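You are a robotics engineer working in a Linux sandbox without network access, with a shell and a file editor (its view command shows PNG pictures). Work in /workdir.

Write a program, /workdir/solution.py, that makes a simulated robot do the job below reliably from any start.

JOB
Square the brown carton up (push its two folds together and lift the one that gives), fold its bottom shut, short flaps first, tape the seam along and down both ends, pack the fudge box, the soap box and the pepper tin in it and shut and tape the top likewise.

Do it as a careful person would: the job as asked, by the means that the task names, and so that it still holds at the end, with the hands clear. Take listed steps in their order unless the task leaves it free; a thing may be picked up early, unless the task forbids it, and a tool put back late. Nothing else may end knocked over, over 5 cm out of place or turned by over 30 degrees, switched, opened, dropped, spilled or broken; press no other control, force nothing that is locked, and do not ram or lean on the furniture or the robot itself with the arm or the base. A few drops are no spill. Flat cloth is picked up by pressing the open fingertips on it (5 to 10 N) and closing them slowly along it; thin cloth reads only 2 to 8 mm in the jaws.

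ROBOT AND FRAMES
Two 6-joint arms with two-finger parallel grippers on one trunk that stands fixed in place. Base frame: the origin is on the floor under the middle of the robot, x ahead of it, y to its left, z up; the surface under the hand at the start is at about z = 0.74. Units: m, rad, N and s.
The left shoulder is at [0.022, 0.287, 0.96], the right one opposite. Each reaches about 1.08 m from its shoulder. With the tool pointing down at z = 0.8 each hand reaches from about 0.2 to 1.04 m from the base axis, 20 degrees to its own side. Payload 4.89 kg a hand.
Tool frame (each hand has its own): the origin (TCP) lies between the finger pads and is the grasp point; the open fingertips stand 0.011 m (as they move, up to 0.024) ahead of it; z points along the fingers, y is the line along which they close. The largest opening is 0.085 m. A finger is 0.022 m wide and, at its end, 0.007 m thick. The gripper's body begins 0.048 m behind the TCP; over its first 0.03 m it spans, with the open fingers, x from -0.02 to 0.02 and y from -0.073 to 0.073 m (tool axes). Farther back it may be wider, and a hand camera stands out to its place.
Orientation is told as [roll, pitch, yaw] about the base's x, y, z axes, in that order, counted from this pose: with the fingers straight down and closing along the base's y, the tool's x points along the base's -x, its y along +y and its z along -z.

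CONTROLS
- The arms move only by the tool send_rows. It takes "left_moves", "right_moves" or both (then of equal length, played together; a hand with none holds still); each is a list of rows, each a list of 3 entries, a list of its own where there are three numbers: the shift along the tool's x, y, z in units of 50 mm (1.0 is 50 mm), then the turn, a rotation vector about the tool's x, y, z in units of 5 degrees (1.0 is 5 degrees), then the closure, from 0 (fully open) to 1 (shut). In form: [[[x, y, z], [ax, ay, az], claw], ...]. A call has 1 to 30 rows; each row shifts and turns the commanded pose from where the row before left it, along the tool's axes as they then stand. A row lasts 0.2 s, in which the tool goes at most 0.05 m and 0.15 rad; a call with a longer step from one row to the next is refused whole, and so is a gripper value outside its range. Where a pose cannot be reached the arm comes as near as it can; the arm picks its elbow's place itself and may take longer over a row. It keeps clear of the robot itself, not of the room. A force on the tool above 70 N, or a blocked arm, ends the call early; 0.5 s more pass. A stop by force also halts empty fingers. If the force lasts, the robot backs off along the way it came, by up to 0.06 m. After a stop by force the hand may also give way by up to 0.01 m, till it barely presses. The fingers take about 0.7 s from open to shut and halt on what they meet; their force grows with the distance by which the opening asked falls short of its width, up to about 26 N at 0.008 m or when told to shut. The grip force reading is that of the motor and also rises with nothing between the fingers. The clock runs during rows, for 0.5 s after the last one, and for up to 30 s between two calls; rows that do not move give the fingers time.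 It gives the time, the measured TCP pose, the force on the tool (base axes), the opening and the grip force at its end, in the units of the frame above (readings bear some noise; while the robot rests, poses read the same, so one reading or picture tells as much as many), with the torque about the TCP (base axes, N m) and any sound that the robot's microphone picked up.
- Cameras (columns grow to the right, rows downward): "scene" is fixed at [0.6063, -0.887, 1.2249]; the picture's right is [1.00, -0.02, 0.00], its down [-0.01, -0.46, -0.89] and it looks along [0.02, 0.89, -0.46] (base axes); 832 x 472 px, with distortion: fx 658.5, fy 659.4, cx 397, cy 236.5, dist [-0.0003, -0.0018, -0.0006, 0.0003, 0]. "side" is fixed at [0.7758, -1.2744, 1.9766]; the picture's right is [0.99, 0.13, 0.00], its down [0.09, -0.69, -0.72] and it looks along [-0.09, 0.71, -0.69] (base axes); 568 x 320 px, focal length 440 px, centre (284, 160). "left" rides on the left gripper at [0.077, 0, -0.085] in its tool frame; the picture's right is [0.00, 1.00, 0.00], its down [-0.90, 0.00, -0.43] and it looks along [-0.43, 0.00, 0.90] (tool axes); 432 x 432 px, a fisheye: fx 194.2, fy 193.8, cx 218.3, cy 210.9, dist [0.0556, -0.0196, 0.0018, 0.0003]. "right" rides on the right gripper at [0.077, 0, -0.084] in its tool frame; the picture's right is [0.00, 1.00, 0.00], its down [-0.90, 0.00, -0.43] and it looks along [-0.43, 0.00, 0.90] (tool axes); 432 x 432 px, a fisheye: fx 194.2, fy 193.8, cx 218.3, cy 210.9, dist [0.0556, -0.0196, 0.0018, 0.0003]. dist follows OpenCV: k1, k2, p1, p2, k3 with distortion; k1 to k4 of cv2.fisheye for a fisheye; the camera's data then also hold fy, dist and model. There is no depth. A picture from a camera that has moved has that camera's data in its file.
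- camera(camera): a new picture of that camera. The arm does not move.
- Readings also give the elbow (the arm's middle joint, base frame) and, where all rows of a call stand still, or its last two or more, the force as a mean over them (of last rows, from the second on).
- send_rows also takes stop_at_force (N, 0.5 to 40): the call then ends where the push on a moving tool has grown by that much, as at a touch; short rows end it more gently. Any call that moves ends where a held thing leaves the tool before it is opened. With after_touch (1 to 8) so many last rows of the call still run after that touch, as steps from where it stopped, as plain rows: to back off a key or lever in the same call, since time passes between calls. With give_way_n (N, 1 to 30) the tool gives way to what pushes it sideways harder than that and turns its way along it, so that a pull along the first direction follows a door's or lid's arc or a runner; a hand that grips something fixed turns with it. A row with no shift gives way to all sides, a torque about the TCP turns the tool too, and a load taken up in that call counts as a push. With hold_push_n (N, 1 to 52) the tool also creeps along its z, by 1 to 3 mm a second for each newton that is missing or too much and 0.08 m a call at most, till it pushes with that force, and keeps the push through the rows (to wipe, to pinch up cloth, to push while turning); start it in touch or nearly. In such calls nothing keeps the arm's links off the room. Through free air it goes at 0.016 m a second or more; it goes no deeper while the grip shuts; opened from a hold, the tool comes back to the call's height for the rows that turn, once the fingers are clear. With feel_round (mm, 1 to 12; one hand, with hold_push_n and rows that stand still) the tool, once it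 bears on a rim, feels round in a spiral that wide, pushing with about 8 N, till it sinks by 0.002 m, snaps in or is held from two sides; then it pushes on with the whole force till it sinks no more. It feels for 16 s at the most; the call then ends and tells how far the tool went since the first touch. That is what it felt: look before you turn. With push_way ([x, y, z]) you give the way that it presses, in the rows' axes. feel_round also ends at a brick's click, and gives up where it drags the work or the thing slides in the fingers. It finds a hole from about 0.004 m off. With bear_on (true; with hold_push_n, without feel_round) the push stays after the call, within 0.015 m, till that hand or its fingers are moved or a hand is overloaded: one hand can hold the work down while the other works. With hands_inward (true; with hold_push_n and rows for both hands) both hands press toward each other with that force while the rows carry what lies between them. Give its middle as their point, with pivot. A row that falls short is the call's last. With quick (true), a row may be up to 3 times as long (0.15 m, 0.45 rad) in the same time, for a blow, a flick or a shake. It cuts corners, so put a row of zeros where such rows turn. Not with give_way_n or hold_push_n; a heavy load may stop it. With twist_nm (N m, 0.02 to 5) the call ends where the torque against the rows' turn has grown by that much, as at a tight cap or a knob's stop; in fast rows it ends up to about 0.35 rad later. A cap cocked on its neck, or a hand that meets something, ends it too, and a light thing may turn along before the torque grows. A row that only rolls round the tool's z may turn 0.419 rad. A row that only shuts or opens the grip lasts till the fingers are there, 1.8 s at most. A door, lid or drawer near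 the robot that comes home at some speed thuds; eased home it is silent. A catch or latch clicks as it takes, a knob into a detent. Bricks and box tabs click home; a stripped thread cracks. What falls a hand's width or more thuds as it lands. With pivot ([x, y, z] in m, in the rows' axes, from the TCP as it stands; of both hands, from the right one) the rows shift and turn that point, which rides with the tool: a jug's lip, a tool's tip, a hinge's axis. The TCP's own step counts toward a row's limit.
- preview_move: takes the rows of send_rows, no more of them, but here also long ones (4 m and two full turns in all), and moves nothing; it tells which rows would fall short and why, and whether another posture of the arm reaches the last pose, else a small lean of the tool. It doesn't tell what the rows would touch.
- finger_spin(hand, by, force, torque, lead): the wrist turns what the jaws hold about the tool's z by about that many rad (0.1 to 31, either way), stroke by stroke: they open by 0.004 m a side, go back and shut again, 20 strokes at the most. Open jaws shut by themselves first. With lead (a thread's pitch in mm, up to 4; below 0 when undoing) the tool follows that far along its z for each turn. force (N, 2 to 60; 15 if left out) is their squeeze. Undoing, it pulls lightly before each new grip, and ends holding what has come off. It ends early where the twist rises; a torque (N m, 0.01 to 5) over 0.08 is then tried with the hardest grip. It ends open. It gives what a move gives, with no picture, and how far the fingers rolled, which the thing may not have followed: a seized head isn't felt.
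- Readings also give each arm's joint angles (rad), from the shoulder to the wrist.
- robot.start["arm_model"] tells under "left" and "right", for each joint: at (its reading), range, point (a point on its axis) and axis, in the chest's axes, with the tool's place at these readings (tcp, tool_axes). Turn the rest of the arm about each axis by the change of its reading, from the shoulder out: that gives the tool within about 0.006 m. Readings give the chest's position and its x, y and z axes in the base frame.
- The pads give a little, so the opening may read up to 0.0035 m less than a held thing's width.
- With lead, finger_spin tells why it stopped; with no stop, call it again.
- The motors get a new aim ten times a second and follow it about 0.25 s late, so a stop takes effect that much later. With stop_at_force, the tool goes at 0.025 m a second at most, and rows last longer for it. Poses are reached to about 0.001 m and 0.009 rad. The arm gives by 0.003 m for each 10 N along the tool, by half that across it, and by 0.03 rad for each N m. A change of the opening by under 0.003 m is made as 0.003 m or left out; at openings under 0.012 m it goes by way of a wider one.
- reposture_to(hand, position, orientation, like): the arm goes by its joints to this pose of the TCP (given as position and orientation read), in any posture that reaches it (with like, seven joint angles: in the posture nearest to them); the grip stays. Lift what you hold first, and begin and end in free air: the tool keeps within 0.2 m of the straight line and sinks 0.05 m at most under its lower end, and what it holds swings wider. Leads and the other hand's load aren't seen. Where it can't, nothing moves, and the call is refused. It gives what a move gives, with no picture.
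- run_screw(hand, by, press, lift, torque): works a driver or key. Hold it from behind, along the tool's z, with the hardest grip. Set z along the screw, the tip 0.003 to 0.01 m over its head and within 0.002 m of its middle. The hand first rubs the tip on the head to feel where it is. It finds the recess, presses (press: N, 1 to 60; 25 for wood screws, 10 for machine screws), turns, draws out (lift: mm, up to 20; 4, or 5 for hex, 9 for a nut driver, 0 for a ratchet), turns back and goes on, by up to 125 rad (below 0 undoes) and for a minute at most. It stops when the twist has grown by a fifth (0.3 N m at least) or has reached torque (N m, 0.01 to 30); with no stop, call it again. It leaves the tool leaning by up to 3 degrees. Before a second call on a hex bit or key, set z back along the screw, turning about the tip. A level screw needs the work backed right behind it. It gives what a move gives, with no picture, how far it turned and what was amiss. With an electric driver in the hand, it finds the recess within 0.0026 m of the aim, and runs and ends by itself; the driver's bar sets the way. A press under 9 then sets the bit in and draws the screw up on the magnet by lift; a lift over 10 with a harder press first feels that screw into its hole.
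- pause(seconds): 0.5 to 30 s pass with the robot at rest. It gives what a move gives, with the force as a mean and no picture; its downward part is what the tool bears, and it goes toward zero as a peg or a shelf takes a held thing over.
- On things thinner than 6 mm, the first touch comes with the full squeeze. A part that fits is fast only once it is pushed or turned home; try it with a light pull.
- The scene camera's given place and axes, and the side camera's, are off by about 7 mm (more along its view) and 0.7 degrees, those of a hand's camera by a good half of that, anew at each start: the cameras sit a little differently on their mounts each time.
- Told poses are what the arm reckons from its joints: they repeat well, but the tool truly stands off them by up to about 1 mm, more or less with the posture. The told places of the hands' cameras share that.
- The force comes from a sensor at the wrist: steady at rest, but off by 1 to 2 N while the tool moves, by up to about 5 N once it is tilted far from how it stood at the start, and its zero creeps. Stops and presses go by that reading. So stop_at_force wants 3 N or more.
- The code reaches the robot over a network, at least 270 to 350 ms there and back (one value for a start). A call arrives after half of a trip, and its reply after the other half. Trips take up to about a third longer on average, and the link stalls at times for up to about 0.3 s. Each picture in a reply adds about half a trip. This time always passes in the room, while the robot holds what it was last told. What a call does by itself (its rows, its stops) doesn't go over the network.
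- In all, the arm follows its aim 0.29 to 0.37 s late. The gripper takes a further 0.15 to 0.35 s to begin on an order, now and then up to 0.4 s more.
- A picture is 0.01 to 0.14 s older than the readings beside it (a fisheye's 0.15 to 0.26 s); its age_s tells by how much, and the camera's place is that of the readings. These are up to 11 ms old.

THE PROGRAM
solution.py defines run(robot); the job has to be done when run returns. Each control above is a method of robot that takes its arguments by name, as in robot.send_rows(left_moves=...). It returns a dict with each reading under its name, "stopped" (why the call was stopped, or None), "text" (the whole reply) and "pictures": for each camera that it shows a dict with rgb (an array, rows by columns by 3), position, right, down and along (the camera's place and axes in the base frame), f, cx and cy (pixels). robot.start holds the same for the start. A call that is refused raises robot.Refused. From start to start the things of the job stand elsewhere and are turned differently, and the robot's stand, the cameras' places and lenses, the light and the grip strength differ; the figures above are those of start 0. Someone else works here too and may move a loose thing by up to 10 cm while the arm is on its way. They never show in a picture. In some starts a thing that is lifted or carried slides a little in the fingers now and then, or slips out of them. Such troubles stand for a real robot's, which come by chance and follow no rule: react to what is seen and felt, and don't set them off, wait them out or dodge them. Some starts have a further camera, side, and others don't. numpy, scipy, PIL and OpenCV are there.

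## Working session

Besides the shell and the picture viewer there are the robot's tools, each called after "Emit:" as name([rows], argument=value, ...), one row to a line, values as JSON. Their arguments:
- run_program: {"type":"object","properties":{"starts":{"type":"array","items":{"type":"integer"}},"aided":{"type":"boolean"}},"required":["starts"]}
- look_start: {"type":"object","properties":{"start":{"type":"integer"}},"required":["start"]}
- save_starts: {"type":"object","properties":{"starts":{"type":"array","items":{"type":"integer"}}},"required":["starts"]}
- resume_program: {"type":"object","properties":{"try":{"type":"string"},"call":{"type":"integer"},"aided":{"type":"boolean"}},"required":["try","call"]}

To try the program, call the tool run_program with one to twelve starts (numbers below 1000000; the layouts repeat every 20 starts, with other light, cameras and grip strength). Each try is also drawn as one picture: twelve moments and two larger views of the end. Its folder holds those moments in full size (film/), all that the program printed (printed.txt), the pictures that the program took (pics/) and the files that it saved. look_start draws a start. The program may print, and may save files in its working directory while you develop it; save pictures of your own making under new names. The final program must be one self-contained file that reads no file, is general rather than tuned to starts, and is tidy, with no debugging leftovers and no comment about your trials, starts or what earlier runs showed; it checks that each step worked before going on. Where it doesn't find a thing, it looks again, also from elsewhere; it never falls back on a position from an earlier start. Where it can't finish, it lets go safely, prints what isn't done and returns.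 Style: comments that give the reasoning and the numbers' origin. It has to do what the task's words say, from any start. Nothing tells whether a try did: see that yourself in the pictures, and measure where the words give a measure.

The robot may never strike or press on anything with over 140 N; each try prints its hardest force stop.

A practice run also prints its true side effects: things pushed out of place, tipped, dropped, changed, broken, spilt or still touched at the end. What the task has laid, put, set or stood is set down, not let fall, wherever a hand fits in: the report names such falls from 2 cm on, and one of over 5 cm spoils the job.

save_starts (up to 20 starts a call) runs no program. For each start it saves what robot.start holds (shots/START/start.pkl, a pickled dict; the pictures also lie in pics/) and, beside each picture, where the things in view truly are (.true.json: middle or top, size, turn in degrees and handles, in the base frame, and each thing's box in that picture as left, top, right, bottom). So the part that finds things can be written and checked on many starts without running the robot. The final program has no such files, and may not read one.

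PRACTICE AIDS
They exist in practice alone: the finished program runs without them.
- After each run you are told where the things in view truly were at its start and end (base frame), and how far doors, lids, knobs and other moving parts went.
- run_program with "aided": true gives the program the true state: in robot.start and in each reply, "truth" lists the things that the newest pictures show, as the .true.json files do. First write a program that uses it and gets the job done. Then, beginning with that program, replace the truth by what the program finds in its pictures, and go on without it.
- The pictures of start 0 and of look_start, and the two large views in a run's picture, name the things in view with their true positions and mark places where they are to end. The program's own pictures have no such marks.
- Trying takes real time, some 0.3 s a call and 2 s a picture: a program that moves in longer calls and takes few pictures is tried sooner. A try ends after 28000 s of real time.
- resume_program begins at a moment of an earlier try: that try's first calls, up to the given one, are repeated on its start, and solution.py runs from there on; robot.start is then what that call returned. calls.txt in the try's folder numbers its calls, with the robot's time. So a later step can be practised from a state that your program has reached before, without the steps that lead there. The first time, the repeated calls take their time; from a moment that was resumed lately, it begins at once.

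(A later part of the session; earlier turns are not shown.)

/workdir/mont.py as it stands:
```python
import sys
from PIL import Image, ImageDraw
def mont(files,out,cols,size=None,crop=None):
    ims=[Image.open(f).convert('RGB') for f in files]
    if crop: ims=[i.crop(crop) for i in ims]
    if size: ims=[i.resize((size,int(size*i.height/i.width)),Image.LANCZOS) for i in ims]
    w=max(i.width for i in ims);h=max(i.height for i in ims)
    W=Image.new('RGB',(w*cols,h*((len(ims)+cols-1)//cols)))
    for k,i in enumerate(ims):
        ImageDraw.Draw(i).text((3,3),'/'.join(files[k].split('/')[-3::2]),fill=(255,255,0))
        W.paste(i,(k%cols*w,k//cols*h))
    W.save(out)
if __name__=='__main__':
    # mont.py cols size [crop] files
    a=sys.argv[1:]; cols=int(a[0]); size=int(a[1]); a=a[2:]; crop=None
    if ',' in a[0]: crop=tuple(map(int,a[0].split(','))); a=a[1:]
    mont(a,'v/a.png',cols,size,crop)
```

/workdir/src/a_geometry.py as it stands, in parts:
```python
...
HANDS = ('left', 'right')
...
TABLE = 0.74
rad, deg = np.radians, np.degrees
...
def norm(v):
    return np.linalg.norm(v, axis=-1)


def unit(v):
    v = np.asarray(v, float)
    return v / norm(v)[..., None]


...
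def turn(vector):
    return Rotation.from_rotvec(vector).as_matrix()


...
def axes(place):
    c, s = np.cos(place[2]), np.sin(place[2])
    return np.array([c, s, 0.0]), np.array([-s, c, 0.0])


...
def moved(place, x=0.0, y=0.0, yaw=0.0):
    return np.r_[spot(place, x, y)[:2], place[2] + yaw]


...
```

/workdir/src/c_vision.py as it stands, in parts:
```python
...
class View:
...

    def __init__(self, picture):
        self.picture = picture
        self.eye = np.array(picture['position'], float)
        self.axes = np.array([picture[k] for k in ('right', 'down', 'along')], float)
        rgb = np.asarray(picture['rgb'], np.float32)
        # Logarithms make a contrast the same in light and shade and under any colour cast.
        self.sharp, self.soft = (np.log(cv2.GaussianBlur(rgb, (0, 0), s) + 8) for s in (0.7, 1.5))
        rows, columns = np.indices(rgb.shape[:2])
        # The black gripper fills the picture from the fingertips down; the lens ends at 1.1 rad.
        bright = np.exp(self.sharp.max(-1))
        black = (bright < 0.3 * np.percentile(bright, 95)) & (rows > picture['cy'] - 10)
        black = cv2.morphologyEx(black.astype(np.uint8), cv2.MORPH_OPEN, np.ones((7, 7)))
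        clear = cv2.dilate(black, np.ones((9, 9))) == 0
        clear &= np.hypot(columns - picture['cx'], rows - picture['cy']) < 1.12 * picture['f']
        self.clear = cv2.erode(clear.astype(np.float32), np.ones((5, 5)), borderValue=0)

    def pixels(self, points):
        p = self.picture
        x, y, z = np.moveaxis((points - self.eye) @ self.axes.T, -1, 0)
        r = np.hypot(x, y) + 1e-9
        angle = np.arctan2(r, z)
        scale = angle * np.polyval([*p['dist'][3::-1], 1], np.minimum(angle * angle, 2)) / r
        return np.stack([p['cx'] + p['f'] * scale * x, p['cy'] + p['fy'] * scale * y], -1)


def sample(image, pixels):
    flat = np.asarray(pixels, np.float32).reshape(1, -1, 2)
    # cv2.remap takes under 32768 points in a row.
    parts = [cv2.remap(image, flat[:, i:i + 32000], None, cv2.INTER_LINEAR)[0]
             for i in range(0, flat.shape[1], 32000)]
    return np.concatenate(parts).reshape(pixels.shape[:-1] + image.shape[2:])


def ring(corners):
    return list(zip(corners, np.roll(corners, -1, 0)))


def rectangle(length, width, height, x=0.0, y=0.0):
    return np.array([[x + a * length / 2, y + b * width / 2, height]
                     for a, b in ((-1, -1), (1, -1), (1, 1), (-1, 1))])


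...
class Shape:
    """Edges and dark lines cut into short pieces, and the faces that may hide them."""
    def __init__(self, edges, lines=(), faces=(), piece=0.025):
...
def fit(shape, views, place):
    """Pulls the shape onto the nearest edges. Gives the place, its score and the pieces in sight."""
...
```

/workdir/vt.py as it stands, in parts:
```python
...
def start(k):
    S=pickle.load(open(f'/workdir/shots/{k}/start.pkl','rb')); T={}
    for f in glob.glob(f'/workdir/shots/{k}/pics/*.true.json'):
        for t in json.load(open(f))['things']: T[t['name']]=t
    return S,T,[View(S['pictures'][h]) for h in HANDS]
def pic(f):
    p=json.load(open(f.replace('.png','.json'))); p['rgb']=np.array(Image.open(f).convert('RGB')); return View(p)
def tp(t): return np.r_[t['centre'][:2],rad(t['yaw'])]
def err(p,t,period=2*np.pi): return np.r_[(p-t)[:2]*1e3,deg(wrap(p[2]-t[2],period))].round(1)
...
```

Emit:
run_program(starts=[0,2,3,6,15,19])

```text
start 0: the program ran to its end; ended at 22 s after 12 calls; force stops 0; side effects: none; picture: runs/020_start0/film.png
truly, at the start (base frame, m): brown carton middle [0.611, -0.115, 0.742], turned -37.0 degrees; fudge box middle [0.351, -0.02, 0.767], turned -36.0 degrees; brown carton inside top [0.585, -0.151, 0.828], turned -37.0 degrees; soap box middle [0.415, 0.07, 0.766], turned -36.0 degrees; pepper tin middle [0.479, 0.16, 0.768], turned -36.0 degrees; open gear bag middle [0.619, 0.315, 0.794]; narrow board middle [0.415, 0.07, 0.744], turned -36.0 degrees; brown carton back bottom flap middle [0.69, -0.292, 0.752], turned to 0.0 degrees (shut 90.0, open 0.0); brown carton left top flap middle [0.637, -0.022, 0.749], turned to 0.0 degrees (shut 90.0, open 0.0); brown carton right bottom flap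 middle [0.721, -0.31, 0.745], turned to -0.0 degrees (shut 90.0, open 0.0); brown carton front bottom flap middle [0.555, -0.19, 0.742], turned to 0.0 degrees (shut 90.0, open 0.0); brown carton front top flap middle [0.668, -0.04, 0.742], turned to 0.0 degrees (shut 90.0, open 0.0); brown carton left bottom flap middle [0.529, -0.166, 0.749], turned to 0.0 degrees (shut 90.0, open 0.0); brown carton left wall middle [0.583, -0.094, 0.749], turned to 2.0 degrees (shut 90.0, open 0.0); brown carton back wall middle [0.747, -0.218, 0.752], turned to 178.0 degrees (shut 90.0, open 0.0); brown carton right wall middle [0.775, -0.239, 0.745], turned to 2.0 degrees (shut 90.0, open 0.0)
truly, at the end (base frame, m): fudge box middle [0.351, -0.02, 0.767], turned -36.0 degrees; brown carton inside top [0.585, -0.151, 0.828], turned -37.0 degrees; soap box middle [0.415, 0.07, 0.766], turned -36.0 degrees; pepper tin middle [0.479, 0.16, 0.768], turned -36.0 degrees; red tape gun middle [0.869, -0.36, 0.769], turned 36.0 degrees; brown carton right wall middle [0.775, -0.239, 0.745], turned to 2.0 degrees (shut 90.0, open 0.0); brown carton left top flap middle [0.637, -0.022, 0.749], turned to 0.0 degrees (shut 90.0, open 0.0); brown carton back wall middle [0.747, -0.218, 0.752], turned to 178.0 degrees (shut 90.0, open 0.0); brown carton left wall middle [0.583, -0.094, 0.749], turned to 2.0 degrees (shut 90.0, open 0.0); brown carton right top flap middle [0.829, -0.167, 0.745], turned to -0.0 degrees (shut 90.0, open 0.0); brown carton back top flap middle [0.803, -0.143, 0.752], turned to 0.0 degrees (shut 90.0, open 0.0); brown carton right bottom flap middle [0.721, -0.31, 0.745], turned to -0.0 degrees (shut 90.0, open 0.0); brown carton front top flap middle [0.668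, -0.04, 0.742], turned to 0.0 degrees (shut 90.0, open 0.0); brown carton back bottom flap middle [0.69, -0.292, 0.752], turned to 0.0 degrees (shut 90.0, open 0.0); narrow board middle [0.415, 0.07, 0.744], turned -36.0 degrees; brown carton left bottom flap middle [0.529, -0.166, 0.749], turned to 0.0 degrees (shut 90.0, open 0.0)
truly, parts that move: brown carton back bottom flap turns from 90 (shut) to 0 (open) degrees: 0 at the start, 0 to 0 on the way, 0 at the end; brown carton left top flap turns from 90 (shut) to 0 (open) degrees: 0 at the start, 0 to 0 on the way, 0 at the end; brown carton right bottom flap turns from 90 (shut) to 0 (open) degrees: -0 at the start, -0 to -0 on the way, -0 at the end; brown carton front bottom flap turns from 90 (shut) to 0 (open) degrees: 0 at the start, 0 to 0 on the way, 0 at the end; brown carton front top flap turns from 90 (shut) to 0 (open) degrees: 0 at the start, 0 to 0 on the way, 0 at the end; brown carton left bottom flap turns from 90 (shut) to 0 (open) degrees: 0 at the start, 0 to 0 on the way, 0 at the end; brown carton left wall turns from 90 (shut) to 0 (open) degrees: 2 at the start, 2 to 2 on the way, 2 at the end; brown carton back wall turns from 90 (shut) to 0 (open) degrees: 178 at the start, 178 to 178 on the way, 178 at the end
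[ 0.18391972  0.02442643 -0.78367568] 0.8305435340284324 49

start 2: the program crashed; ended at 0 s after 0 calls; force stops 0; side effects: none; picture: runs/020_start2/film.png
truly, at the start (base frame, m): brown carton middle [0.637, -0.063, 0.742], turned -46.0 degrees; fudge box middle [0.368, 0.117, 0.767], turned -44.0 degrees; brown carton inside top [0.605, -0.094, 0.828], turned -46.0 degrees; soap box middle [0.445, 0.196, 0.766], turned -44.0 degrees; pepper tin middle [0.522, 0.275, 0.768], turned -44.0 degrees; brown carton back bottom flap middle [0.687, -0.25, 0.752], turned to 0.0 degrees (shut 90.0, open 0.0); brown carton right bottom flap middle [0.714, -0.273, 0.745], turned to -0.0 degrees (shut 90.0, open 0.0); brown carton back wall middle [0.755, -0.185, 0.752], turned to 178.0 degrees (shut 90.0, open 0.0); brown carton right wall middle [0.779, -0.21, 0.745], turned to 2.0 degrees (shut 90.0, open 0.0); brown carton back top flap middle [0.822, -0.12, 0.752], turned to 0.0 degrees (shut 90.0, open 0.0); red tape gun middle [0.928, -0.293, 0.769], turned 42.0 degrees; narrow board middle [0.445, 0.196, 0.744], turned -44.0 degrees; brown carton front bottom flap middle [0.569, -0.128, 0.742], turned to 0.0 degrees (shut 90.0, open 0.0); brown carton left bottom flap middle [0.548, -0.1, 0.749], turned to 0.0 degrees (shut 90.0, open 0.0); open gear bag middle [0.654, 0.421, 0.794]; brown carton left wall middle [0.612, -0.037, 0.749], turned to 2.0 degrees (shut 90.0, open 0.0)
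truly, at the end (base frame, m): brown carton middle [0.637, -0.063, 0.742], turned -46.0 degrees; fudge box middle [0.368, 0.117, 0.767], turned -44.0 degrees; brown carton inside top [0.605, -0.094, 0.828], turned -46.0 degrees; soap box middle [0.445, 0.196, 0.766], turned -44.0 degrees; pepper tin middle [0.522, 0.275, 0.768], turned -44.0 degrees; brown carton back bottom flap middle [0.687, -0.25, 0.752], turned to 0.0 degrees (shut 90.0, open 0.0); brown carton right bottom flap middle [0.714, -0.273, 0.745], turned to -0.0 degrees (shut 90.0, open 0.0); brown carton back wall middle [0.755, -0.185, 0.752], turned to 178.0 degrees (shut 90.0, open 0.0); brown carton right wall middle [0.779, -0.21, 0.745], turned to 2.0 degrees (shut 90.0, open 0.0); brown carton back top flap middle [0.822, -0.12, 0.752], turned to 0.0 degrees (shut 90.0, open 0.0); red tape gun middle [0.928, -0.293, 0.769], turned 42.0 degrees; narrow board middle [0.445, 0.196, 0.744], turned -44.0 degrees; brown carton front bottom flap middle [0.569, -0.128, 0.742], turned to 0.0 degrees (shut 90.0, open 0.0); brown carton left bottom flap middle [0.548, -0.1, 0.749], turned to 0.0 degrees (shut 90.0, open 0.0); open gear bag middle [0.654, 0.421, 0.794]; brown carton left wall middle [0.612, -0.037, 0.749], turned to 2.0 degrees (shut 90.0, open 0.0)
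truly, parts that move: brown carton back bottom flap turns from 90 (shut) to 0 (open) degrees: 0 at the start, 0 to 0 on the way, 0 at the end; brown carton right bottom flap turns from 90 (shut) to 0 (open) degrees: -0 at the start, -0 to -0 on the way, -0 at the end; brown carton back wall turns from 90 (shut) to 0 (open) degrees: 178 at the start, 178 to 178 on the way, 178 at the end; brown carton right wall turns from 90 (shut) to 0 (open) degrees: 2 at the start, 2 to 2 on the way, 2 at the end; brown carton back top flap turns from 90 (shut) to 0 (open) degrees: 0 at the start, 0 to 0 on the way, 0 at the end; brown carton front bottom flap turns from 90 (shut) to 0 (open) degrees: 0 at the start, 0 to 0 on the way, 0 at the end; brown carton left bottom flap turns from 90 (shut) to 0 (open) degrees: 0 at the start, 0 to 0 on the way, 0 at the end; brown carton left wall turns from 90 (shut) to 0 (open) degrees: 2 at the start, 2 to 2 on the way, 2 at the end
[ 0.22747637  0.13230445 -0.78417634] 0.841249725616975 47
Traceback (most recent call last):
  File "solution.py", line 436, in run
    arms.travel(**goals); arms.rest()
    ~~~~~~~~~~~^^^^^^^^^
  File "solution.py", line 249, in travel
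    raise Trouble('a place is out of reach')
<run_path>.Trouble: a place is out of reach

start 3: the program crashed; ended at 0 s after 0 calls; force stops 0; side effects: none; picture: runs/020_start3/film.png
truly, at the start (base frame, m): brown carton middle [0.646, -0.095, 0.742], turned -49.0 degrees; fudge box middle [0.581, 0.199, 0.767], turned 133.0 degrees; brown carton inside top [0.612, -0.125, 0.828], turned -49.0 degrees; soap box middle [0.5, 0.124, 0.766], turned 133.0 degrees; pepper tin middle [0.419, 0.049, 0.768], turned 133.0 degrees; open gear bag middle [0.69, 0.386, 0.794]; brown carton back bottom flap middle [0.687, -0.285, 0.752], turned to 0.0 degrees (shut 90.0, open 0.0); brown carton front bottom flap middle [0.575, -0.157, 0.742], turned to 0.0 degrees (shut 90.0, open 0.0); brown carton left bottom flap middle [0.555, -0.128, 0.749], turned to 0.0 degrees (shut 90.0, open 0.0); brown carton right bottom flap middle [0.712, -0.309, 0.745], turned to -0.0 degrees (shut 90.0, open 0.0); narrow board middle [0.5, 0.124, 0.744], turned 133.0 degrees; brown carton back wall middle [0.757, -0.224, 0.752], turned to 178.0 degrees (shut 90.0, open 0.0); brown carton left wall middle [0.623, -0.069, 0.749], turned to 2.0 degrees (shut 90.0, open 0.0); brown carton right wall middle [0.781, -0.25, 0.745], turned to 2.0 degrees (shut 90.0, open 0.0); carton leaflet middle [0.9, 0.154, 0.873], turned -42.0 degrees; brown carton back top flap middle [0.828, -0.162, 0.752], turned to 0.0 degrees (shut 90.0, open 0.0)
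truly, at the end (base frame, m): brown carton middle [0.646, -0.095, 0.742], turned -49.0 degrees; fudge box middle [0.581, 0.199, 0.767], turned 133.0 degrees; brown carton inside top [0.612, -0.125, 0.828], turned -49.0 degrees; soap box middle [0.5, 0.124, 0.766], turned 133.0 degrees; pepper tin middle [0.419, 0.049, 0.768], turned 133.0 degrees; open gear bag middle [0.69, 0.386, 0.794]; brown carton back bottom flap middle [0.687, -0.285, 0.752], turned to 0.0 degrees (shut 90.0, open 0.0); brown carton front bottom flap middle [0.575, -0.157, 0.742], turned to 0.0 degrees (shut 90.0, open 0.0); brown carton left bottom flap middle [0.555, -0.128, 0.749], turned to 0.0 degrees (shut 90.0, open 0.0); brown carton right bottom flap middle [0.712, -0.309, 0.745], turned to -0.0 degrees (shut 90.0, open 0.0); narrow board middle [0.5, 0.124, 0.744], turned 133.0 degrees; brown carton back wall middle [0.757, -0.224, 0.752], turned to 178.0 degrees (shut 90.0, open 0.0); brown carton left wall middle [0.623, -0.069, 0.749], turned to 2.0 degrees (shut 90.0, open 0.0); brown carton right wall middle [0.781, -0.25, 0.745], turned to 2.0 degrees (shut 90.0, open 0.0); carton leaflet middle [0.9, 0.154, 0.873], turned -42.0 degrees; brown carton back top flap middle [0.828, -0.162, 0.752], turned to 0.0 degrees (shut 90.0, open 0.0)
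truly, parts that move: brown carton back bottom flap turns from 90 (shut) to 0 (open) degrees: 0 at the start, 0 to 0 on the way, 0 at the end; brown carton front bottom flap turns from 90 (shut) to 0 (open) degrees: 0 at the start, 0 to 0 on the way, 0 at the end; brown carton left bottom flap turns from 90 (shut) to 0 (open) degrees: 0 at the start, 0 to 0 on the way, 0 at the end; brown carton right bottom flap turns from 90 (shut) to 0 (open) degrees: -0 at the start, -0 to -0 on the way, -0 at the end; brown carton back wall turns from 90 (shut) to 0 (open) degrees: 178 at the start, 178 to 178 on the way, 178 at the end; brown carton left wall turns from 90 (shut) to 0 (open) degrees: 2 at the start, 2 to 2 on the way, 2 at the end; brown carton right wall turns from 90 (shut) to 0 (open) degrees: 2 at the start, 2 to 2 on the way, 2 at the end; brown carton back top flap turns from 90 (shut) to 0 (open) degrees: 0 at the start, 0 to 0 on the way, 0 at the end
[ 0.26281022  0.08184239 -0.78350548] 0.6242684422258501 54
Traceback (most recent call last):
  File "solution.py", line 436, in run
    arms.travel(**goals); arms.rest()
    ~~~~~~~~~~~^^^^^^^^^
  File "solution.py", line 249, in travel
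    raise Trouble('a place is out of reach')
<run_path>.Trouble: a place is out of reach

start 6: the program ran to its end; ended at 20 s after 12 calls; force stops 0; side effects: none; picture: runs/020_start6/film.png
truly, at the start (base frame, m): brown carton middle [0.436, -0.131, 0.742], turned -72.0 degrees; fudge box middle [0.44, 0.16, 0.767], turned -88.0 degrees; brown carton inside top [0.394, -0.144, 0.828], turned -72.0 degrees; soap box middle [0.55, 0.163, 0.766], turned -88.0 degrees; pepper tin middle [0.66, 0.167, 0.768], turned -88.0 degrees; red tape gun middle [0.555, -0.462, 0.769], turned -3.0 degrees; narrow board middle [0.55, 0.163, 0.744], turned -88.0 degrees; open gear bag middle [0.81, 0.185, 0.794]; brown carton back top flap middle [0.577, -0.264, 0.752], turned to 0.0 degrees (shut 90.0, open 0.0); brown carton right wall middle [0.498, -0.326, 0.745], turned to 2.0 degrees (shut 90.0, open 0.0); brown carton back wall middle [0.488, -0.293, 0.752], turned to 178.0 degrees (shut 90.0, open 0.0); brown carton right bottom flap middle [0.413, -0.353, 0.745], turned to -0.0 degrees (shut 90.0, open 0.0); brown carton back bottom flap middle [0.398, -0.321, 0.752], turned to 0.0 degrees (shut 90.0, open 0.0); teal shorts middle [0.847, -0.484, 0.773], its own corners (two of the hem, then the upper outer ends) [[0.798, -0.473, 0.741], [0.804, -0.591, 0.741], [0.913, -0.605, 0.744], [0.939, -0.455, 0.743]], the middle of its top edge [0.868, -0.56, 0.741], 18% lying open; carton leaflet middle [0.847, -0.123, 0.873], turned -90.0 degrees; brown carton front top flap middle [0.526, -0.102, 0.742], turned to 0.0 degrees (shut 90.0, open 0.0)
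truly, at the end (base frame, m): brown carton middle [0.436, -0.131, 0.742], turned -72.0 degrees; fudge box middle [0.44, 0.16, 0.767], turned -88.0 degrees; brown carton inside top [0.394, -0.144, 0.828], turned -72.0 degrees; soap box middle [0.55, 0.163, 0.766], turned -88.0 degrees; pepper tin middle [0.66, 0.167, 0.768], turned -88.0 degrees; red tape gun middle [0.555, -0.462, 0.769], turned -3.0 degrees; brown carton back wall middle [0.488, -0.293, 0.752], turned to 178.0 degrees (shut 90.0, open 0.0); brown carton right wall middle [0.498, -0.326, 0.745], turned to 2.0 degrees (shut 90.0, open 0.0); brown carton back top flap middle [0.577, -0.264, 0.752], turned to 0.0 degrees (shut 90.0, open 0.0); narrow board middle [0.55, 0.163, 0.744], turned -88.0 degrees; brown carton right bottom flap middle [0.413, -0.353, 0.745], turned to -0.0 degrees (shut 90.0, open 0.0); brown carton back bottom flap middle [0.398, -0.321, 0.752], turned to 0.0 degrees (shut 90.0, open 0.0); brown carton left top flap middle [0.511, -0.07, 0.749], turned to 0.0 degrees (shut 90.0, open 0.0); brown carton front top flap middle [0.526, -0.102, 0.742], turned to 0.0 degrees (shut 90.0, open 0.0); open gear bag middle [0.81, 0.185, 0.794]; brown carton left wall middle [0.426, -0.097, 0.749], turned to 2.0 degrees (shut 90.0, open 0.0)
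truly, parts that move: brown carton back top flap turns from 90 (shut) to 0 (open) degrees: 0 at the start, 0 to 0 on the way, 0 at the end; brown carton right wall turns from 90 (shut) to 0 (open) degrees: 2 at the start, 2 to 2 on the way, 2 at the end; brown carton back wall turns from 90 (shut) to 0 (open) degrees: 178 at the start, 178 to 178 on the way, 178 at the end; brown carton right bottom flap turns from 90 (shut) to 0 (open) degrees: -0 at the start, -0 to -0 on the way, -0 at the end; brown carton back bottom flap turns from 90 (shut) to 0 (open) degrees: 0 at the start, 0 to 0 on the way, 0 at the end; brown carton front top flap turns from 90 (shut) to 0 (open) degrees: 0 at the start, 0 to 0 on the way, 0 at the end; brown carton left top flap turns from 90 (shut) to 0 (open) degrees: 0 at the start, 0 to 0 on the way, 0 at the end; brown carton left wall turns from 90 (shut) to 0 (open) degrees: 2 at the start, 2 to 2 on the way, 2 at the end
[ 0.31889851  0.27925637 -1.57120812] 0.6719926089001766 25

start 15: the program crashed; ended at 0 s after 0 calls; force stops 0; side effects: none; picture: runs/020_start15/film.png
truly, at the start (base frame, m): brown carton middle [0.702, -0.094, 0.742], turned -36.0 degrees; fudge box middle [0.417, -0.01, 0.767], turned -49.0 degrees; brown carton inside top [0.676, -0.13, 0.828], turned -36.0 degrees; soap box middle [0.5, 0.063, 0.766], turned -49.0 degrees; pepper tin middle [0.583, 0.135, 0.768], turned -49.0 degrees; narrow board middle [0.5, 0.063, 0.744], turned -49.0 degrees; brown carton front bottom flap middle [0.647, -0.17, 0.742], turned to 0.0 degrees (shut 90.0, open 0.0); brown carton left bottom flap middle [0.621, -0.147, 0.749], turned to 0.0 degrees (shut 90.0, open 0.0); brown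 carton back bottom flap middle [0.785, -0.27, 0.752], turned to 0.0 degrees (shut 90.0, open 0.0); open gear bag middle [0.69, 0.315, 0.794]; brown carton right bottom flap middle [0.816, -0.287, 0.745], turned to -0.0 degrees (shut 90.0, open 0.0); brown carton left wall middle [0.673, -0.074, 0.749], turned to 2.0 degrees (shut 90.0, open 0.0); brown carton back wall middle [0.84, -0.194, 0.752], turned to 178.0 degrees (shut 90.0, open 0.0); brown carton left top flap middle [0.726, -0.001, 0.749], turned to 0.0 degrees (shut 90.0, open 0.0); brown carton front top flap middle [0.757, -0.018, 0.742], turned to 0.0 degrees (shut 90.0, open 0.0); brown carton back top flap middle [0.895, -0.117, 0.752], turned to 0.0 degrees (shut 90.0, open 0.0)
truly, at the end (base frame, m): brown carton middle [0.702, -0.094, 0.742], turned -36.0 degrees; fudge box middle [0.417, -0.01, 0.767], turned -49.0 degrees; brown carton inside top [0.676, -0.13, 0.828], turned -36.0 degrees; soap box middle [0.5, 0.063, 0.766], turned -49.0 degrees; pepper tin middle [0.583, 0.135, 0.768], turned -49.0 degrees; narrow board middle [0.5, 0.063, 0.744], turned -49.0 degrees; brown carton front bottom flap middle [0.647, -0.17, 0.742], turned to 0.0 degrees (shut 90.0, open 0.0); brown carton left bottom flap middle [0.621, -0.147, 0.749], turned to 0.0 degrees (shut 90.0, open 0.0); brown carton back bottom flap middle [0.785, -0.27, 0.752], turned to 0.0 degrees (shut 90.0, open 0.0); open gear bag middle [0.69, 0.315, 0.794]; brown carton right bottom flap middle [0.816, -0.287, 0.745], turned to -0.0 degrees (shut 90.0, open 0.0); brown carton left wall middle [0.673, -0.074, 0.749], turned to 2.0 degrees (shut 90.0, open 0.0); brown carton back wall middle [0.84, -0.194, 0.752], turned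 to 178.0 degrees (shut 90.0, open 0.0); brown carton left top flap middle [0.726, -0.001, 0.749], turned to 0.0 degrees (shut 90.0, open 0.0); brown carton front top flap middle [0.757, -0.018, 0.742], turned to 0.0 degrees (shut 90.0, open 0.0); brown carton back top flap middle [0.895, -0.117, 0.752], turned to 0.0 degrees (shut 90.0, open 0.0)
truly, parts that move: brown carton front bottom flap turns from 90 (shut) to 0 (open) degrees: 0 at the start, 0 to 0 on the way, 0 at the end; brown carton left bottom flap turns from 90 (shut) to 0 (open) degrees: 0 at the start, 0 to 0 on the way, 0 at the end; brown carton back bottom flap turns from 90 (shut) to 0 (open) degrees: 0 at the start, 0 to 0 on the way, 0 at the end; brown carton right bottom flap turns from 90 (shut) to 0 (open) degrees: -0 at the start, -0 to -0 on the way, -0 at the end; brown carton left wall turns from 90 (shut) to 0 (open) degrees: 2 at the start, 2 to 2 on the way, 2 at the end; brown carton back wall turns from 90 (shut) to 0 (open) degrees: 178 at the start, 178 to 178 on the way, 178 at the end; brown carton left top flap turns from 90 (shut) to 0 (open) degrees: 0 at the start, 0 to 0 on the way, 0 at the end; brown carton front top flap turns from 90 (shut) to 0 (open) degrees: 0 at the start, 0 to 0 on the way, 0 at the end
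[ 0.26402531  0.03709531 -0.78639233] 0.6962358372160017 59
Traceback (most recent call last):
  File "solution.py", line 436, in run
    arms.travel(**goals); arms.rest()
    ~~~~~~~~~~~^^^^^^^^^
  File "solution.py", line 249, in travel
    raise Trouble('a place is out of reach')
<run_path>.Trouble: a place is out of reach

start 19: the program crashed; ended at 0 s after 0 calls; force stops 0; side effects: none; picture: runs/020_start19/film.png
truly, at the start (base frame, m): fudge box middle [0.392, 0.031, 0.767], turned -63.0 degrees; brown carton inside top [0.589, -0.233, 0.828], turned -30.0 degrees; soap box middle [0.49, 0.081, 0.766], turned -63.0 degrees; pepper tin middle [0.588, 0.132, 0.768], turned -63.0 degrees; brown carton left bottom flap middle [0.536, -0.254, 0.749], turned to 0.0 degrees (shut 90.0, open 0.0); brown carton front bottom flap middle [0.564, -0.275, 0.742], turned to 0.0 degrees (shut 90.0, open 0.0); brown carton back bottom flap middle [0.71, -0.361, 0.752], turned to 0.0 degrees (shut 90.0, open 0.0); brown carton left wall middle [0.581, -0.177, 0.749], turned to 2.0 degrees (shut 90.0, open 0.0); open gear bag middle [0.654, 0.28, 0.794]; narrow board middle [0.49, 0.081, 0.744], turned -63.0 degrees; brown carton right bottom flap middle [0.743, -0.376, 0.745], turned to -0.0 degrees (shut 90.0, open 0.0); brown carton back wall middle [0.758, -0.281, 0.752], turned to 178.0 degrees (shut 90.0, open 0.0); brown carton right wall middle [0.788, -0.298, 0.745], turned to 2.0 degrees (shut 90.0, open 0.0); brown carton left top flap middle [0.627, -0.099, 0.749], turned to 0.0 degrees (shut 90.0, open 0.0); brown carton front top flap middle [0.659, -0.114, 0.742], turned to 0.0 degrees (shut 90.0, open 0.0); brown carton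 back top flap middle [0.805, -0.2, 0.752], turned to 0.0 degrees (shut 90.0, open 0.0)
truly, at the end (base frame, m): fudge box middle [0.392, 0.031, 0.767], turned -63.0 degrees; brown carton inside top [0.589, -0.233, 0.828], turned -30.0 degrees; soap box middle [0.49, 0.081, 0.766], turned -63.0 degrees; pepper tin middle [0.588, 0.132, 0.768], turned -63.0 degrees; brown carton left bottom flap middle [0.536, -0.254, 0.749], turned to 0.0 degrees (shut 90.0, open 0.0); brown carton front bottom flap middle [0.564, -0.275, 0.742], turned to 0.0 degrees (shut 90.0, open 0.0); brown carton back bottom flap middle [0.71, -0.361, 0.752], turned to 0.0 degrees (shut 90.0, open 0.0); brown carton left wall middle [0.581, -0.177, 0.749], turned to 2.0 degrees (shut 90.0, open 0.0); open gear bag middle [0.654, 0.28, 0.794]; narrow board middle [0.49, 0.081, 0.744], turned -63.0 degrees; brown carton right bottom flap middle [0.743, -0.376, 0.745], turned to -0.0 degrees (shut 90.0, open 0.0); brown carton back wall middle [0.758, -0.281, 0.752], turned to 178.0 degrees (shut 90.0, open 0.0); brown carton right wall middle [0.788, -0.298, 0.745], turned to 2.0 degrees (shut 90.0, open 0.0); brown carton left top flap middle [0.627, -0.099, 0.749], turned to 0.0 degrees (shut 90.0, open 0.0); brown carton front top flap middle [0.659, -0.114, 0.742], turned to 0.0 degrees (shut 90.0, open 0.0); brown carton back top flap middle [0.805, -0.2, 0.752], turned to 0.0 degrees (shut 90.0, open 0.0)
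truly, parts that move: brown carton left bottom flap turns from 90 (shut) to 0 (open) degrees: 0 at the start, 0 to 0 on the way, 0 at the end; brown carton front bottom flap turns from 90 (shut) to 0 (open) degrees: 0 at the start, 0 to 0 on the way, 0 at the end; brown carton back bottom flap turns from 90 (shut) to 0 (open) degrees: 0 at the start, 0 to 0 on the way, 0 at the end; brown carton left wall turns from 90 (shut) to 0 (open) degrees: 2 at the start, 2 to 2 on the way, 2 at the end; brown carton right bottom flap turns from 90 (shut) to 0 (open) degrees: -0 at the start, -0 to -0 on the way, -0 at the end; brown carton back wall turns from 90 (shut) to 0 (open) degrees: 178 at the start, 178 to 178 on the way, 178 at the end; brown carton right wall turns from 90 (shut) to 0 (open) degrees: 2 at the start, 2 to 2 on the way, 2 at the end; brown carton left top flap turns from 90 (shut) to 0 (open) degrees: 0 at the start, 0 to 0 on the way, 0 at the end
[ 0.23264927 -0.00157426 -0.78861729] 0.8023883721558512 49
Traceback (most recent call last):
  File "solution.py", line 436, in run
    arms.travel(**goals); arms.rest()
    ~~~~~~~~~~~^^^^^^^^^
  File "solution.py", line 249, in travel
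    raise Trouble('a place is out of reach')
<run_path>.Trouble: a place is out of reach
```

```bash
cd /workdir
ls runs/020_start0/pics | grep png | tr '\n' ' '; python mont.py 4 400 $(ls runs/020_start0/pics/*_left.png) $(ls runs/020_start0/pics/*_right.png) $(ls runs/020_start6/pics/*_left.png) $(ls runs/020_start6/pics/*_right.png)
```

```text
000_left.png 000_right.png 000_scene.png 000_side.png 004_left.png 005_right.png 009_left.png 010_right.png 014_left.png 015_right.png 
```

View /workdir/v/a.png

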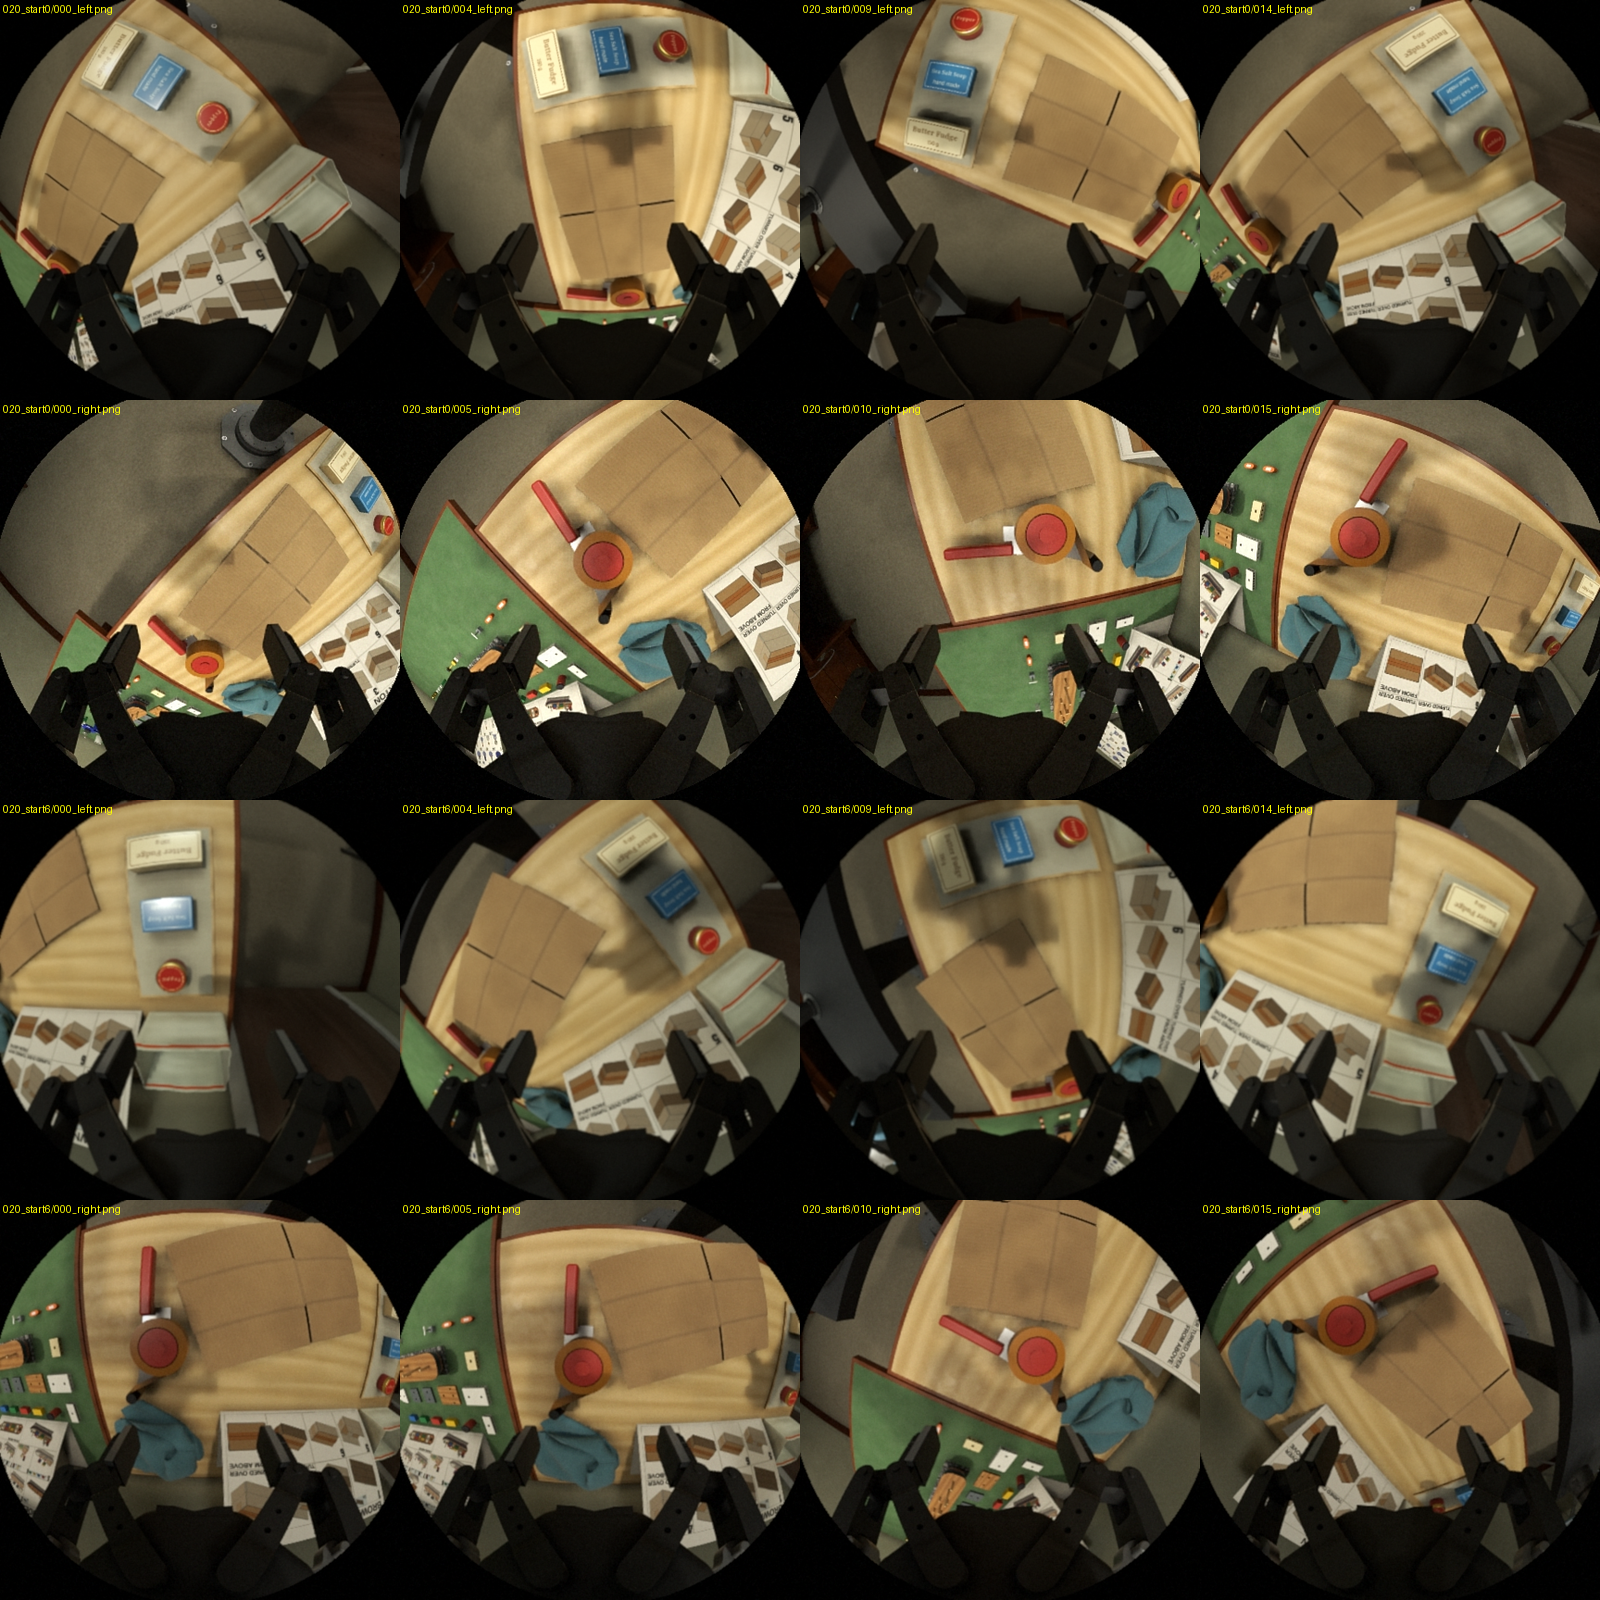

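```bash
cd /workdir && python - <<'E'
s=open('src/c_vision.py').read()
s=s.replace('''    def __init__(self, picture):
        self.picture = picture
        self.eye = np.array(picture['position'], float)
        self.axes = np.array([picture[k] for k in ('right', 'down', 'along')], float)
''','''    def __init__(self, picture, mount=np.zeros(6)):
        self.picture = picture
        self.remount(mount)
''')
s=s.replace('''    def pixels(self, points):''','''    def remount(self, mount):
        """Corrects the told camera by a shift and a turn in its own axes."""
        told = np.array([self.picture[k] for k in ('right', 'down', 'along')], float)
        self.eye = self.picture['position'] + mount[:3] @ told
        self.axes = turn(mount[3:]).T @ told

    def pixels(self, points):''')
s+='''

def calibrate(views):
    """How one hand's camera truly sits, from its pictures at different turns of the wrist.

    The pictures are drawn as maps of one level plane. A corner has to lie at the same
    place in all of them, but for the parallax of its own height.
    """
    level, cell, cells = TABLE + 0.02, 0.0015, 560
    origin = np.r_[views[-1].eye[:2] - cells * cell / 2, level]

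    def points(uv):
        return origin + np.concatenate([uv * cell, 0 * uv[..., :1]], -1)

    maps = []
    for view in views:
        pixels = view.pixels(points(np.indices((cells, cells)).T))
        grey = sample(view.sharp, pixels).mean(-1)
        grey = np.clip(128 + 150 * (grey - cv2.GaussianBlur(grey, (0, 0), 8)), 0, 255).astype(np.uint8)
        maps.append((grey, cv2.erode((sample(view.clear, pixels) > 0.9).astype(np.uint8), np.ones((19, 19)))))
    pairs = []
    for (i, (a, clear_a)), (j, (b, clear_b)) in itertools.combinations(enumerate(maps), 2):
        here = cv2.goodFeaturesToTrack(a, 250, 0.02, 9, mask=clear_a & clear_b, blockSize=7)
        if here is None:
            continue
        there = cv2.calcOpticalFlowPyrLK(a, b, here, None, winSize=(17, 17), maxLevel=3)[0]
        back, found, unlike = cv2.calcOpticalFlowPyrLK(b, a, there, None, winSize=(17, 17), maxLevel=3)
        good = ((norm(back - here) < 0.4) & (found > 0) & (unlike < 12))[:, 0]
        rays = [(points(uv[good, 0]) - views[k].eye) @ views[k].axes.T for k, uv in ((i, here), (j, there))]
        pairs.append((views[i], views[j], *rays))

    def misses(mount):
        for view in views:
            view.remount(mount)
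        out = []
        for a, b, rays_a, rays_b in pairs:
            ra, rb = (r / -r[:, 2:] for r in (rays_a @ a.axes, rays_b @ b.axes))
            miss = (a.eye + ra * (a.eye[2] - level) - b.eye - rb * (b.eye[2] - level))[:, :2]
            # A corner may lie 0.03 m off the plane; tracking is good to about 0.7 mm.
            parallax = 0.03 * (ra - rb)[:, :2]
            way = unit(parallax + 1e-9)
            out += [(miss * way).sum(1) / np.hypot(0.0007, norm(parallax)),
                    (miss[:, 0] * way[:, 1] - miss[:, 1] * way[:, 0]) / 0.0007]
        return np.concatenate(out)

    spread = np.array([0.004] * 3 + [0.008] * 3)       # of the mounts, as told
    mount = np.zeros(6)
    for scale in (8, 3, 1):
        mount = least_squares(lambda m: np.r_[misses(m), m / spread], mount, loss='cauchy',
                              f_scale=scale, x_scale=spread).x
    return mount, int((np.abs(misses(mount)) < 1.5).sum()), len(misses(mount))
'''
open('src/c_vision.py','w').write(s)
E
cat > t4.py <<'E'
from vt import *
FLAT=Shape(ring(rectangle(.406,.268,.006)),[([-.035,s*.055,.011],[-.035,s*.134,.011]) for s in (-1,1)])
for k in (0,6):
    S,T,_=start(k); tr=moved(tp(T['brown carton']),.085)
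    for h in HANDS:
        V=[pic(f) for f in sorted(glob.glob(f'runs/020_start{k}/pics/*_{h}.png'))]
        print(k,h,'before',*[err(fit(FLAT,[v],tr)[0],tr) for v in V])
        for sub in ([0,1,2,3],[1,2,3],[0,2,3],[0,2]):
            for v in V: v.remount(np.zeros(6))
            t0=time.time(); m,n,N=calibrate([V[i] for i in sub])
            for v in V: v.remount(m)
            print('  ',(m[:3]*1e3).round(1),deg(m[3:]).round(2),n,N,'%.1f'%(time.time()-t0),*[err(fit(FLAT,[v],tr)[0],tr) for v in V])
E
python t4.py
```

```text
0 left before [-15.2  -6.8  -0.9] [-8.6  0.3 -0.6] [-0.4  5.2 -0.4] [-7.5 -5.5 -1.5]
   [ 1.1 -4.5 26. ] [-0.29  0.1  -0.03] 279 338 0.3 [-4.2 15.4 -0.9] [-5.1  4.1  2.1] [-4.9  3.8  1.9] [-4.9  3.8  2. ]
   [   0.9 -153.   319.6] [0.34 7.1  0.02] 206 206 0.2 [0. 0. 0.] [0. 0. 0.] [0. 0. 0.] [0. 0. 0.]
   [ 1.3 -1.1 21.5] [-0.11  0.06 -0.05] 104 126 0.2 [-4.8  8.9  0.1] [-4.1  3.4  1. ] [-3.6  3.8  0.9] [-4.1  3.1  1. ]
   [1.  8.7 1.9] [-0.02  0.09  0.01] 20 22 0.1 [-5.9 -7.2 -0.7] [-3.3 -4.4 -0.4] [-3.7 -3.  -0.5] [-2.2 -6.2 -1. ]
0 right before [-6.2 -4.1 -0. ] [-5.1 -2.5 -0.7] [-4.2  0.6 -0.5] [-2.2 -5.6 -0.4]
   [ 1.5 -3.1 15.1] [-0.1   0.04 -0.05] 252 304 0.2 [-4.  -5.8  0.2] [ 0.  -1.6  0.6] [ 1.5 -0.8 -0.1] [ 8.9 -6.9 -0.1]
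   [  1.2 -60.6 133. ] [-0.03  0.05 -0.12] 227 260 0.2 [ 0.1 -1.8  0.5] [ 2.2 -0.4 -0. ] [ 3.8 -0.2 -0.6] [ 4.5 -0.7 -0.9]
   [1.6 3.9 1.3] [-0.04  0.08 -0.15] 80 96 0.2 [-2.2 -1.8  0.1] [-1.5 -0.9 -0.7] [-1.  -2.5 -0.4] [-3.  -1.2 -0.2]
   [-1.5  9.8 -0.6] [ 0.26 -0.05 -0.05] 12 16 0.1 [ 0.7 -4.8 -0.1] [ 1.7 -2.1 -2. ] [-3.  -7.5 -0.3] [-1.3  1.2 -0.4]
6 left before [-0.2 -1.5  0.4] [-1.3  2.7 -0.3] [-12.2  -1.3  -1.6] [2.  0.7 0.9]
   [  1.  -15.2  40.7] [-0.03  0.12  0.12] 222 256 0.2 [6.3 2.2 0. ] [5.  8.2 2.1] [3.8 7.2 1.7] [1.2 5.8 0.6]
   [  0.8 -37.6  85.9] [-0.05  0.11  0.16] 185 206 0.1 [-0.5  0.   0.2] [-5.2  5.7 -0.1] [-4.4  6.9  0.2] [-3.3  6.7  0.4]
   [  1.1 -14.6  39.8] [0.   0.12 0.08] 82 92 0.1 [6.2 2.2 0. ] [5. 8. 2.] [4.5 7.5 1.9] [1.7 5.6 0.7]
   [0.9 1.7 2.2] [-0.2   0.18  0.06] 9 12 0.1 [3.6 2.4 0.4] [-10.6  -5.   -1.6] [-10.6  -5.   -1.8] [4.5 4.1 0.8]
6 right before [ 2.1 -4.9 -0.6] [ 1.5 -5.1 -0.4] [-3.3 -5.4 -0.7] [ 3.   0.3 -0.4]
   [ 4.3  1.5 -4.1] [ 0.36 -0.03 -0.07] 387 484 0.3 [-3.3  1.5 -1.1] [-3.9  1.3 -0.7] [-4.7 -0.2 -0.1] [-3.7  0.7 -0.5]
   [   0.2 -147.7  308.5] [-6.92 -2.21 -0.05] 251 252 0.3 [1.7 0.2 1.1] [-2.2 -0.  -1.9] [ 0.  -0.1  0. ] [-0.1  0.2 -0. ]
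   [ 5.1 -0.1 -4.3] [ 0.1  -0.08 -0.23] 124 166 0.1 [-2.7  0.5 -0.9] [-3.6  0.7 -0.5] [-4.1 -0.7 -0.2] [-3.9  0.7 -0.4]
   [ 4.8 -4.5 -0.3] [ 0.2  -0.11 -0.03] 66 76 0.1 [-2.9 -1.6 -0.5] [-3.2 -2.5 -0.4] [-1.7 -0.1 -0.4] [-2.1 -4.3 -0.4]
```

```bash
cd /workdir && python - <<'E'
s=open('src/c_vision.py').read()
s=s.replace('''            miss = (a.eye + ra * (a.eye[2] - level) - b.eye - rb * (b.eye[2] - level))[:, :2]
''','''            miss = (a.eye + ra * (a.eye[2] - level) - b.eye - rb * (b.eye[2] - level))[:, :2]
            miss *= (a.picture['position'][2] - level) / (a.eye[2] - level)     # or lower would seem better
''')
s=s.replace('''    for scale in (8, 3, 1):
        mount = least_squares(lambda m: np.r_[misses(m), m / spread], mount, loss='cauchy',
                              f_scale=scale, x_scale=spread).x
''','''    for scale in (10, 5, 2, 1, 1):
        trust = 1 / np.hypot(1, misses(mount) / scale)
        mount = least_squares(lambda m: np.r_[trust * misses(m), 2 * m / spread], mount, x_scale=spread).x
''')
open('src/c_vision.py','w').write(s)
E
python t4.py
```

```text
0 left before [-15.2  -6.8  -0.9] [-8.6  0.3 -0.6] [-0.4  5.2 -0.4] [-7.5 -5.5 -1.5]
   [1.1 6.2 4.3] [-0.31  0.06  0.05] 265 338 0.3 [-5.9 -4.2 -1. ] [-1.1 -5.1 -0.8] [-0.7 -4.8 -0.8] [-1.3 -4.5 -1.1]
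   [1.1 6.8 3.5] [-0.29  0.07  0.03] 171 206 0.2 [-5.7 -5.3 -1. ] [-1.1 -5.6 -0.8] [-0.7 -5.4 -0.8] [-1.2 -5.  -1.1]
   [1.1 6.4 4. ] [-0.28  0.07  0.01] 100 126 0.2 [-5.8 -4.4 -1. ] [-1.8 -4.6 -0.7] [-0.7 -4.7 -0.7] [-1.2 -4.7 -1.1]
   [-2.1  4.5  2.5] [-0.24  0.13 -0.08] 20 22 0.1 [-8.  -7.6 -0.9] [-5.1 -5.2 -0.6] [-2.2 -1.3 -0.6] [-2.7 -8.4 -1. ]
0 right before [-6.2 -4.1 -0. ] [-5.1 -2.5 -0.7] [-4.2  0.6 -0.5] [-2.2 -5.6 -0.4]
   [1.6 3.5 1.3] [-0.11  0.04 -0.06] 252 304 0.3 [-2. -2.  0.] [-1.  -0.7 -0.7] [-0.7 -2.4 -0.4] [-2.8 -1.  -0.3]
   [1.6 3.3 1.5] [-0.12  0.03 -0.02] 218 260 0.2 [-1.9 -2.2  0. ] [-0.6 -0.7 -0.7] [-0.5 -2.1 -0.5] [-2.4 -1.  -0.4]
   [1.6 3.7 1.5] [-0.06  0.07 -0.12] 80 96 0.2 [-2.3 -2.   0.1] [-0.9 -0.8 -0.7] [-0.8 -2.5 -0.4] [-2.8 -1.2 -0.3]
   [1.  2.7 0.8] [-0.11  0.22 -0.12] 10 16 0.1 [-3.3 -1.3  0.2] [-2.3 -0.8 -0.6] [-1.4 -1.7 -0.3] [-4.3 -1.8 -0.2]
6 left before [-0.2 -1.5  0.4] [-1.3  2.7 -0.3] [-12.2  -1.3  -1.6] [2.  0.7 0.9]
   [1.1 3.4 2.8] [-0.02  0.1   0.14] 209 256 0.3 [3.7 2.  0.3] [-11.4  -2.8  -1.5] [-0.6 -2.5 -1.9] [4.9 4.5 0.7]
   [1.2 3.8 2. ] [-0.01  0.13  0.07] 175 206 0.2 [4.  1.8 0.5] [-11.6  -3.   -1.5] [ 2.2 -0.7 -0.8] [5.2 4.5 0.8]
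   [1.3 3.6 2.4] [-0.03  0.09  0.14] 74 92 0.2 [3.4 2.4 0.3] [-11.7  -2.8  -1.5] [-0.1 -2.8 -1.9] [4.8 4.5 0.7]
   [-0.1  0.7  0.6] [-0.12  0.12  0.04] 9 12 0.1 [ 1.4 -0.1  0.4] [ 0.4  2.3 -0.3] [-7.3  0.8 -3.7] [3.2 2.2 0.9]
6 right before [ 2.1 -4.9 -0.6] [ 1.5 -5.1 -0.4] [-3.3 -5.4 -0.7] [ 3.   0.3 -0.4]
   [ 4.2  0.5 -2.9] [ 0.31 -0.02 -0.09] 385 484 0.4 [-2.3  0.5 -1. ] [-3.2  0.3 -0.6] [-3.7 -0.3 -0.3] [-3.   0.  -0.5]
   [ 4.2 -0.5 -0. ] [ 0.36 -0.06 -0.02] 192 252 0.2 [-0.9 -1.  -0.7] [-1.3 -1.5 -0.5] [-1.6 -0.9 -0.6] [-1.3 -1.5 -0.4]
   [ 4.7 -1.  -2. ] [ 0.12 -0.11 -0.12] 127 166 0.1 [-1.1 -0.9 -0.8] [-1.8 -1.  -0.5] [-2.5 -1.  -0.5] [-2.2 -0.  -0.5]
   [ 4.2 -2.5 -1.8] [ 0.24 -0.08  0.02] 66 76 0.1 [-2.7 -0.7 -0.8] [-3.3 -1.  -0.6] [-2.5  1.  -0.7] [-2.3 -2.4 -0.5]
```

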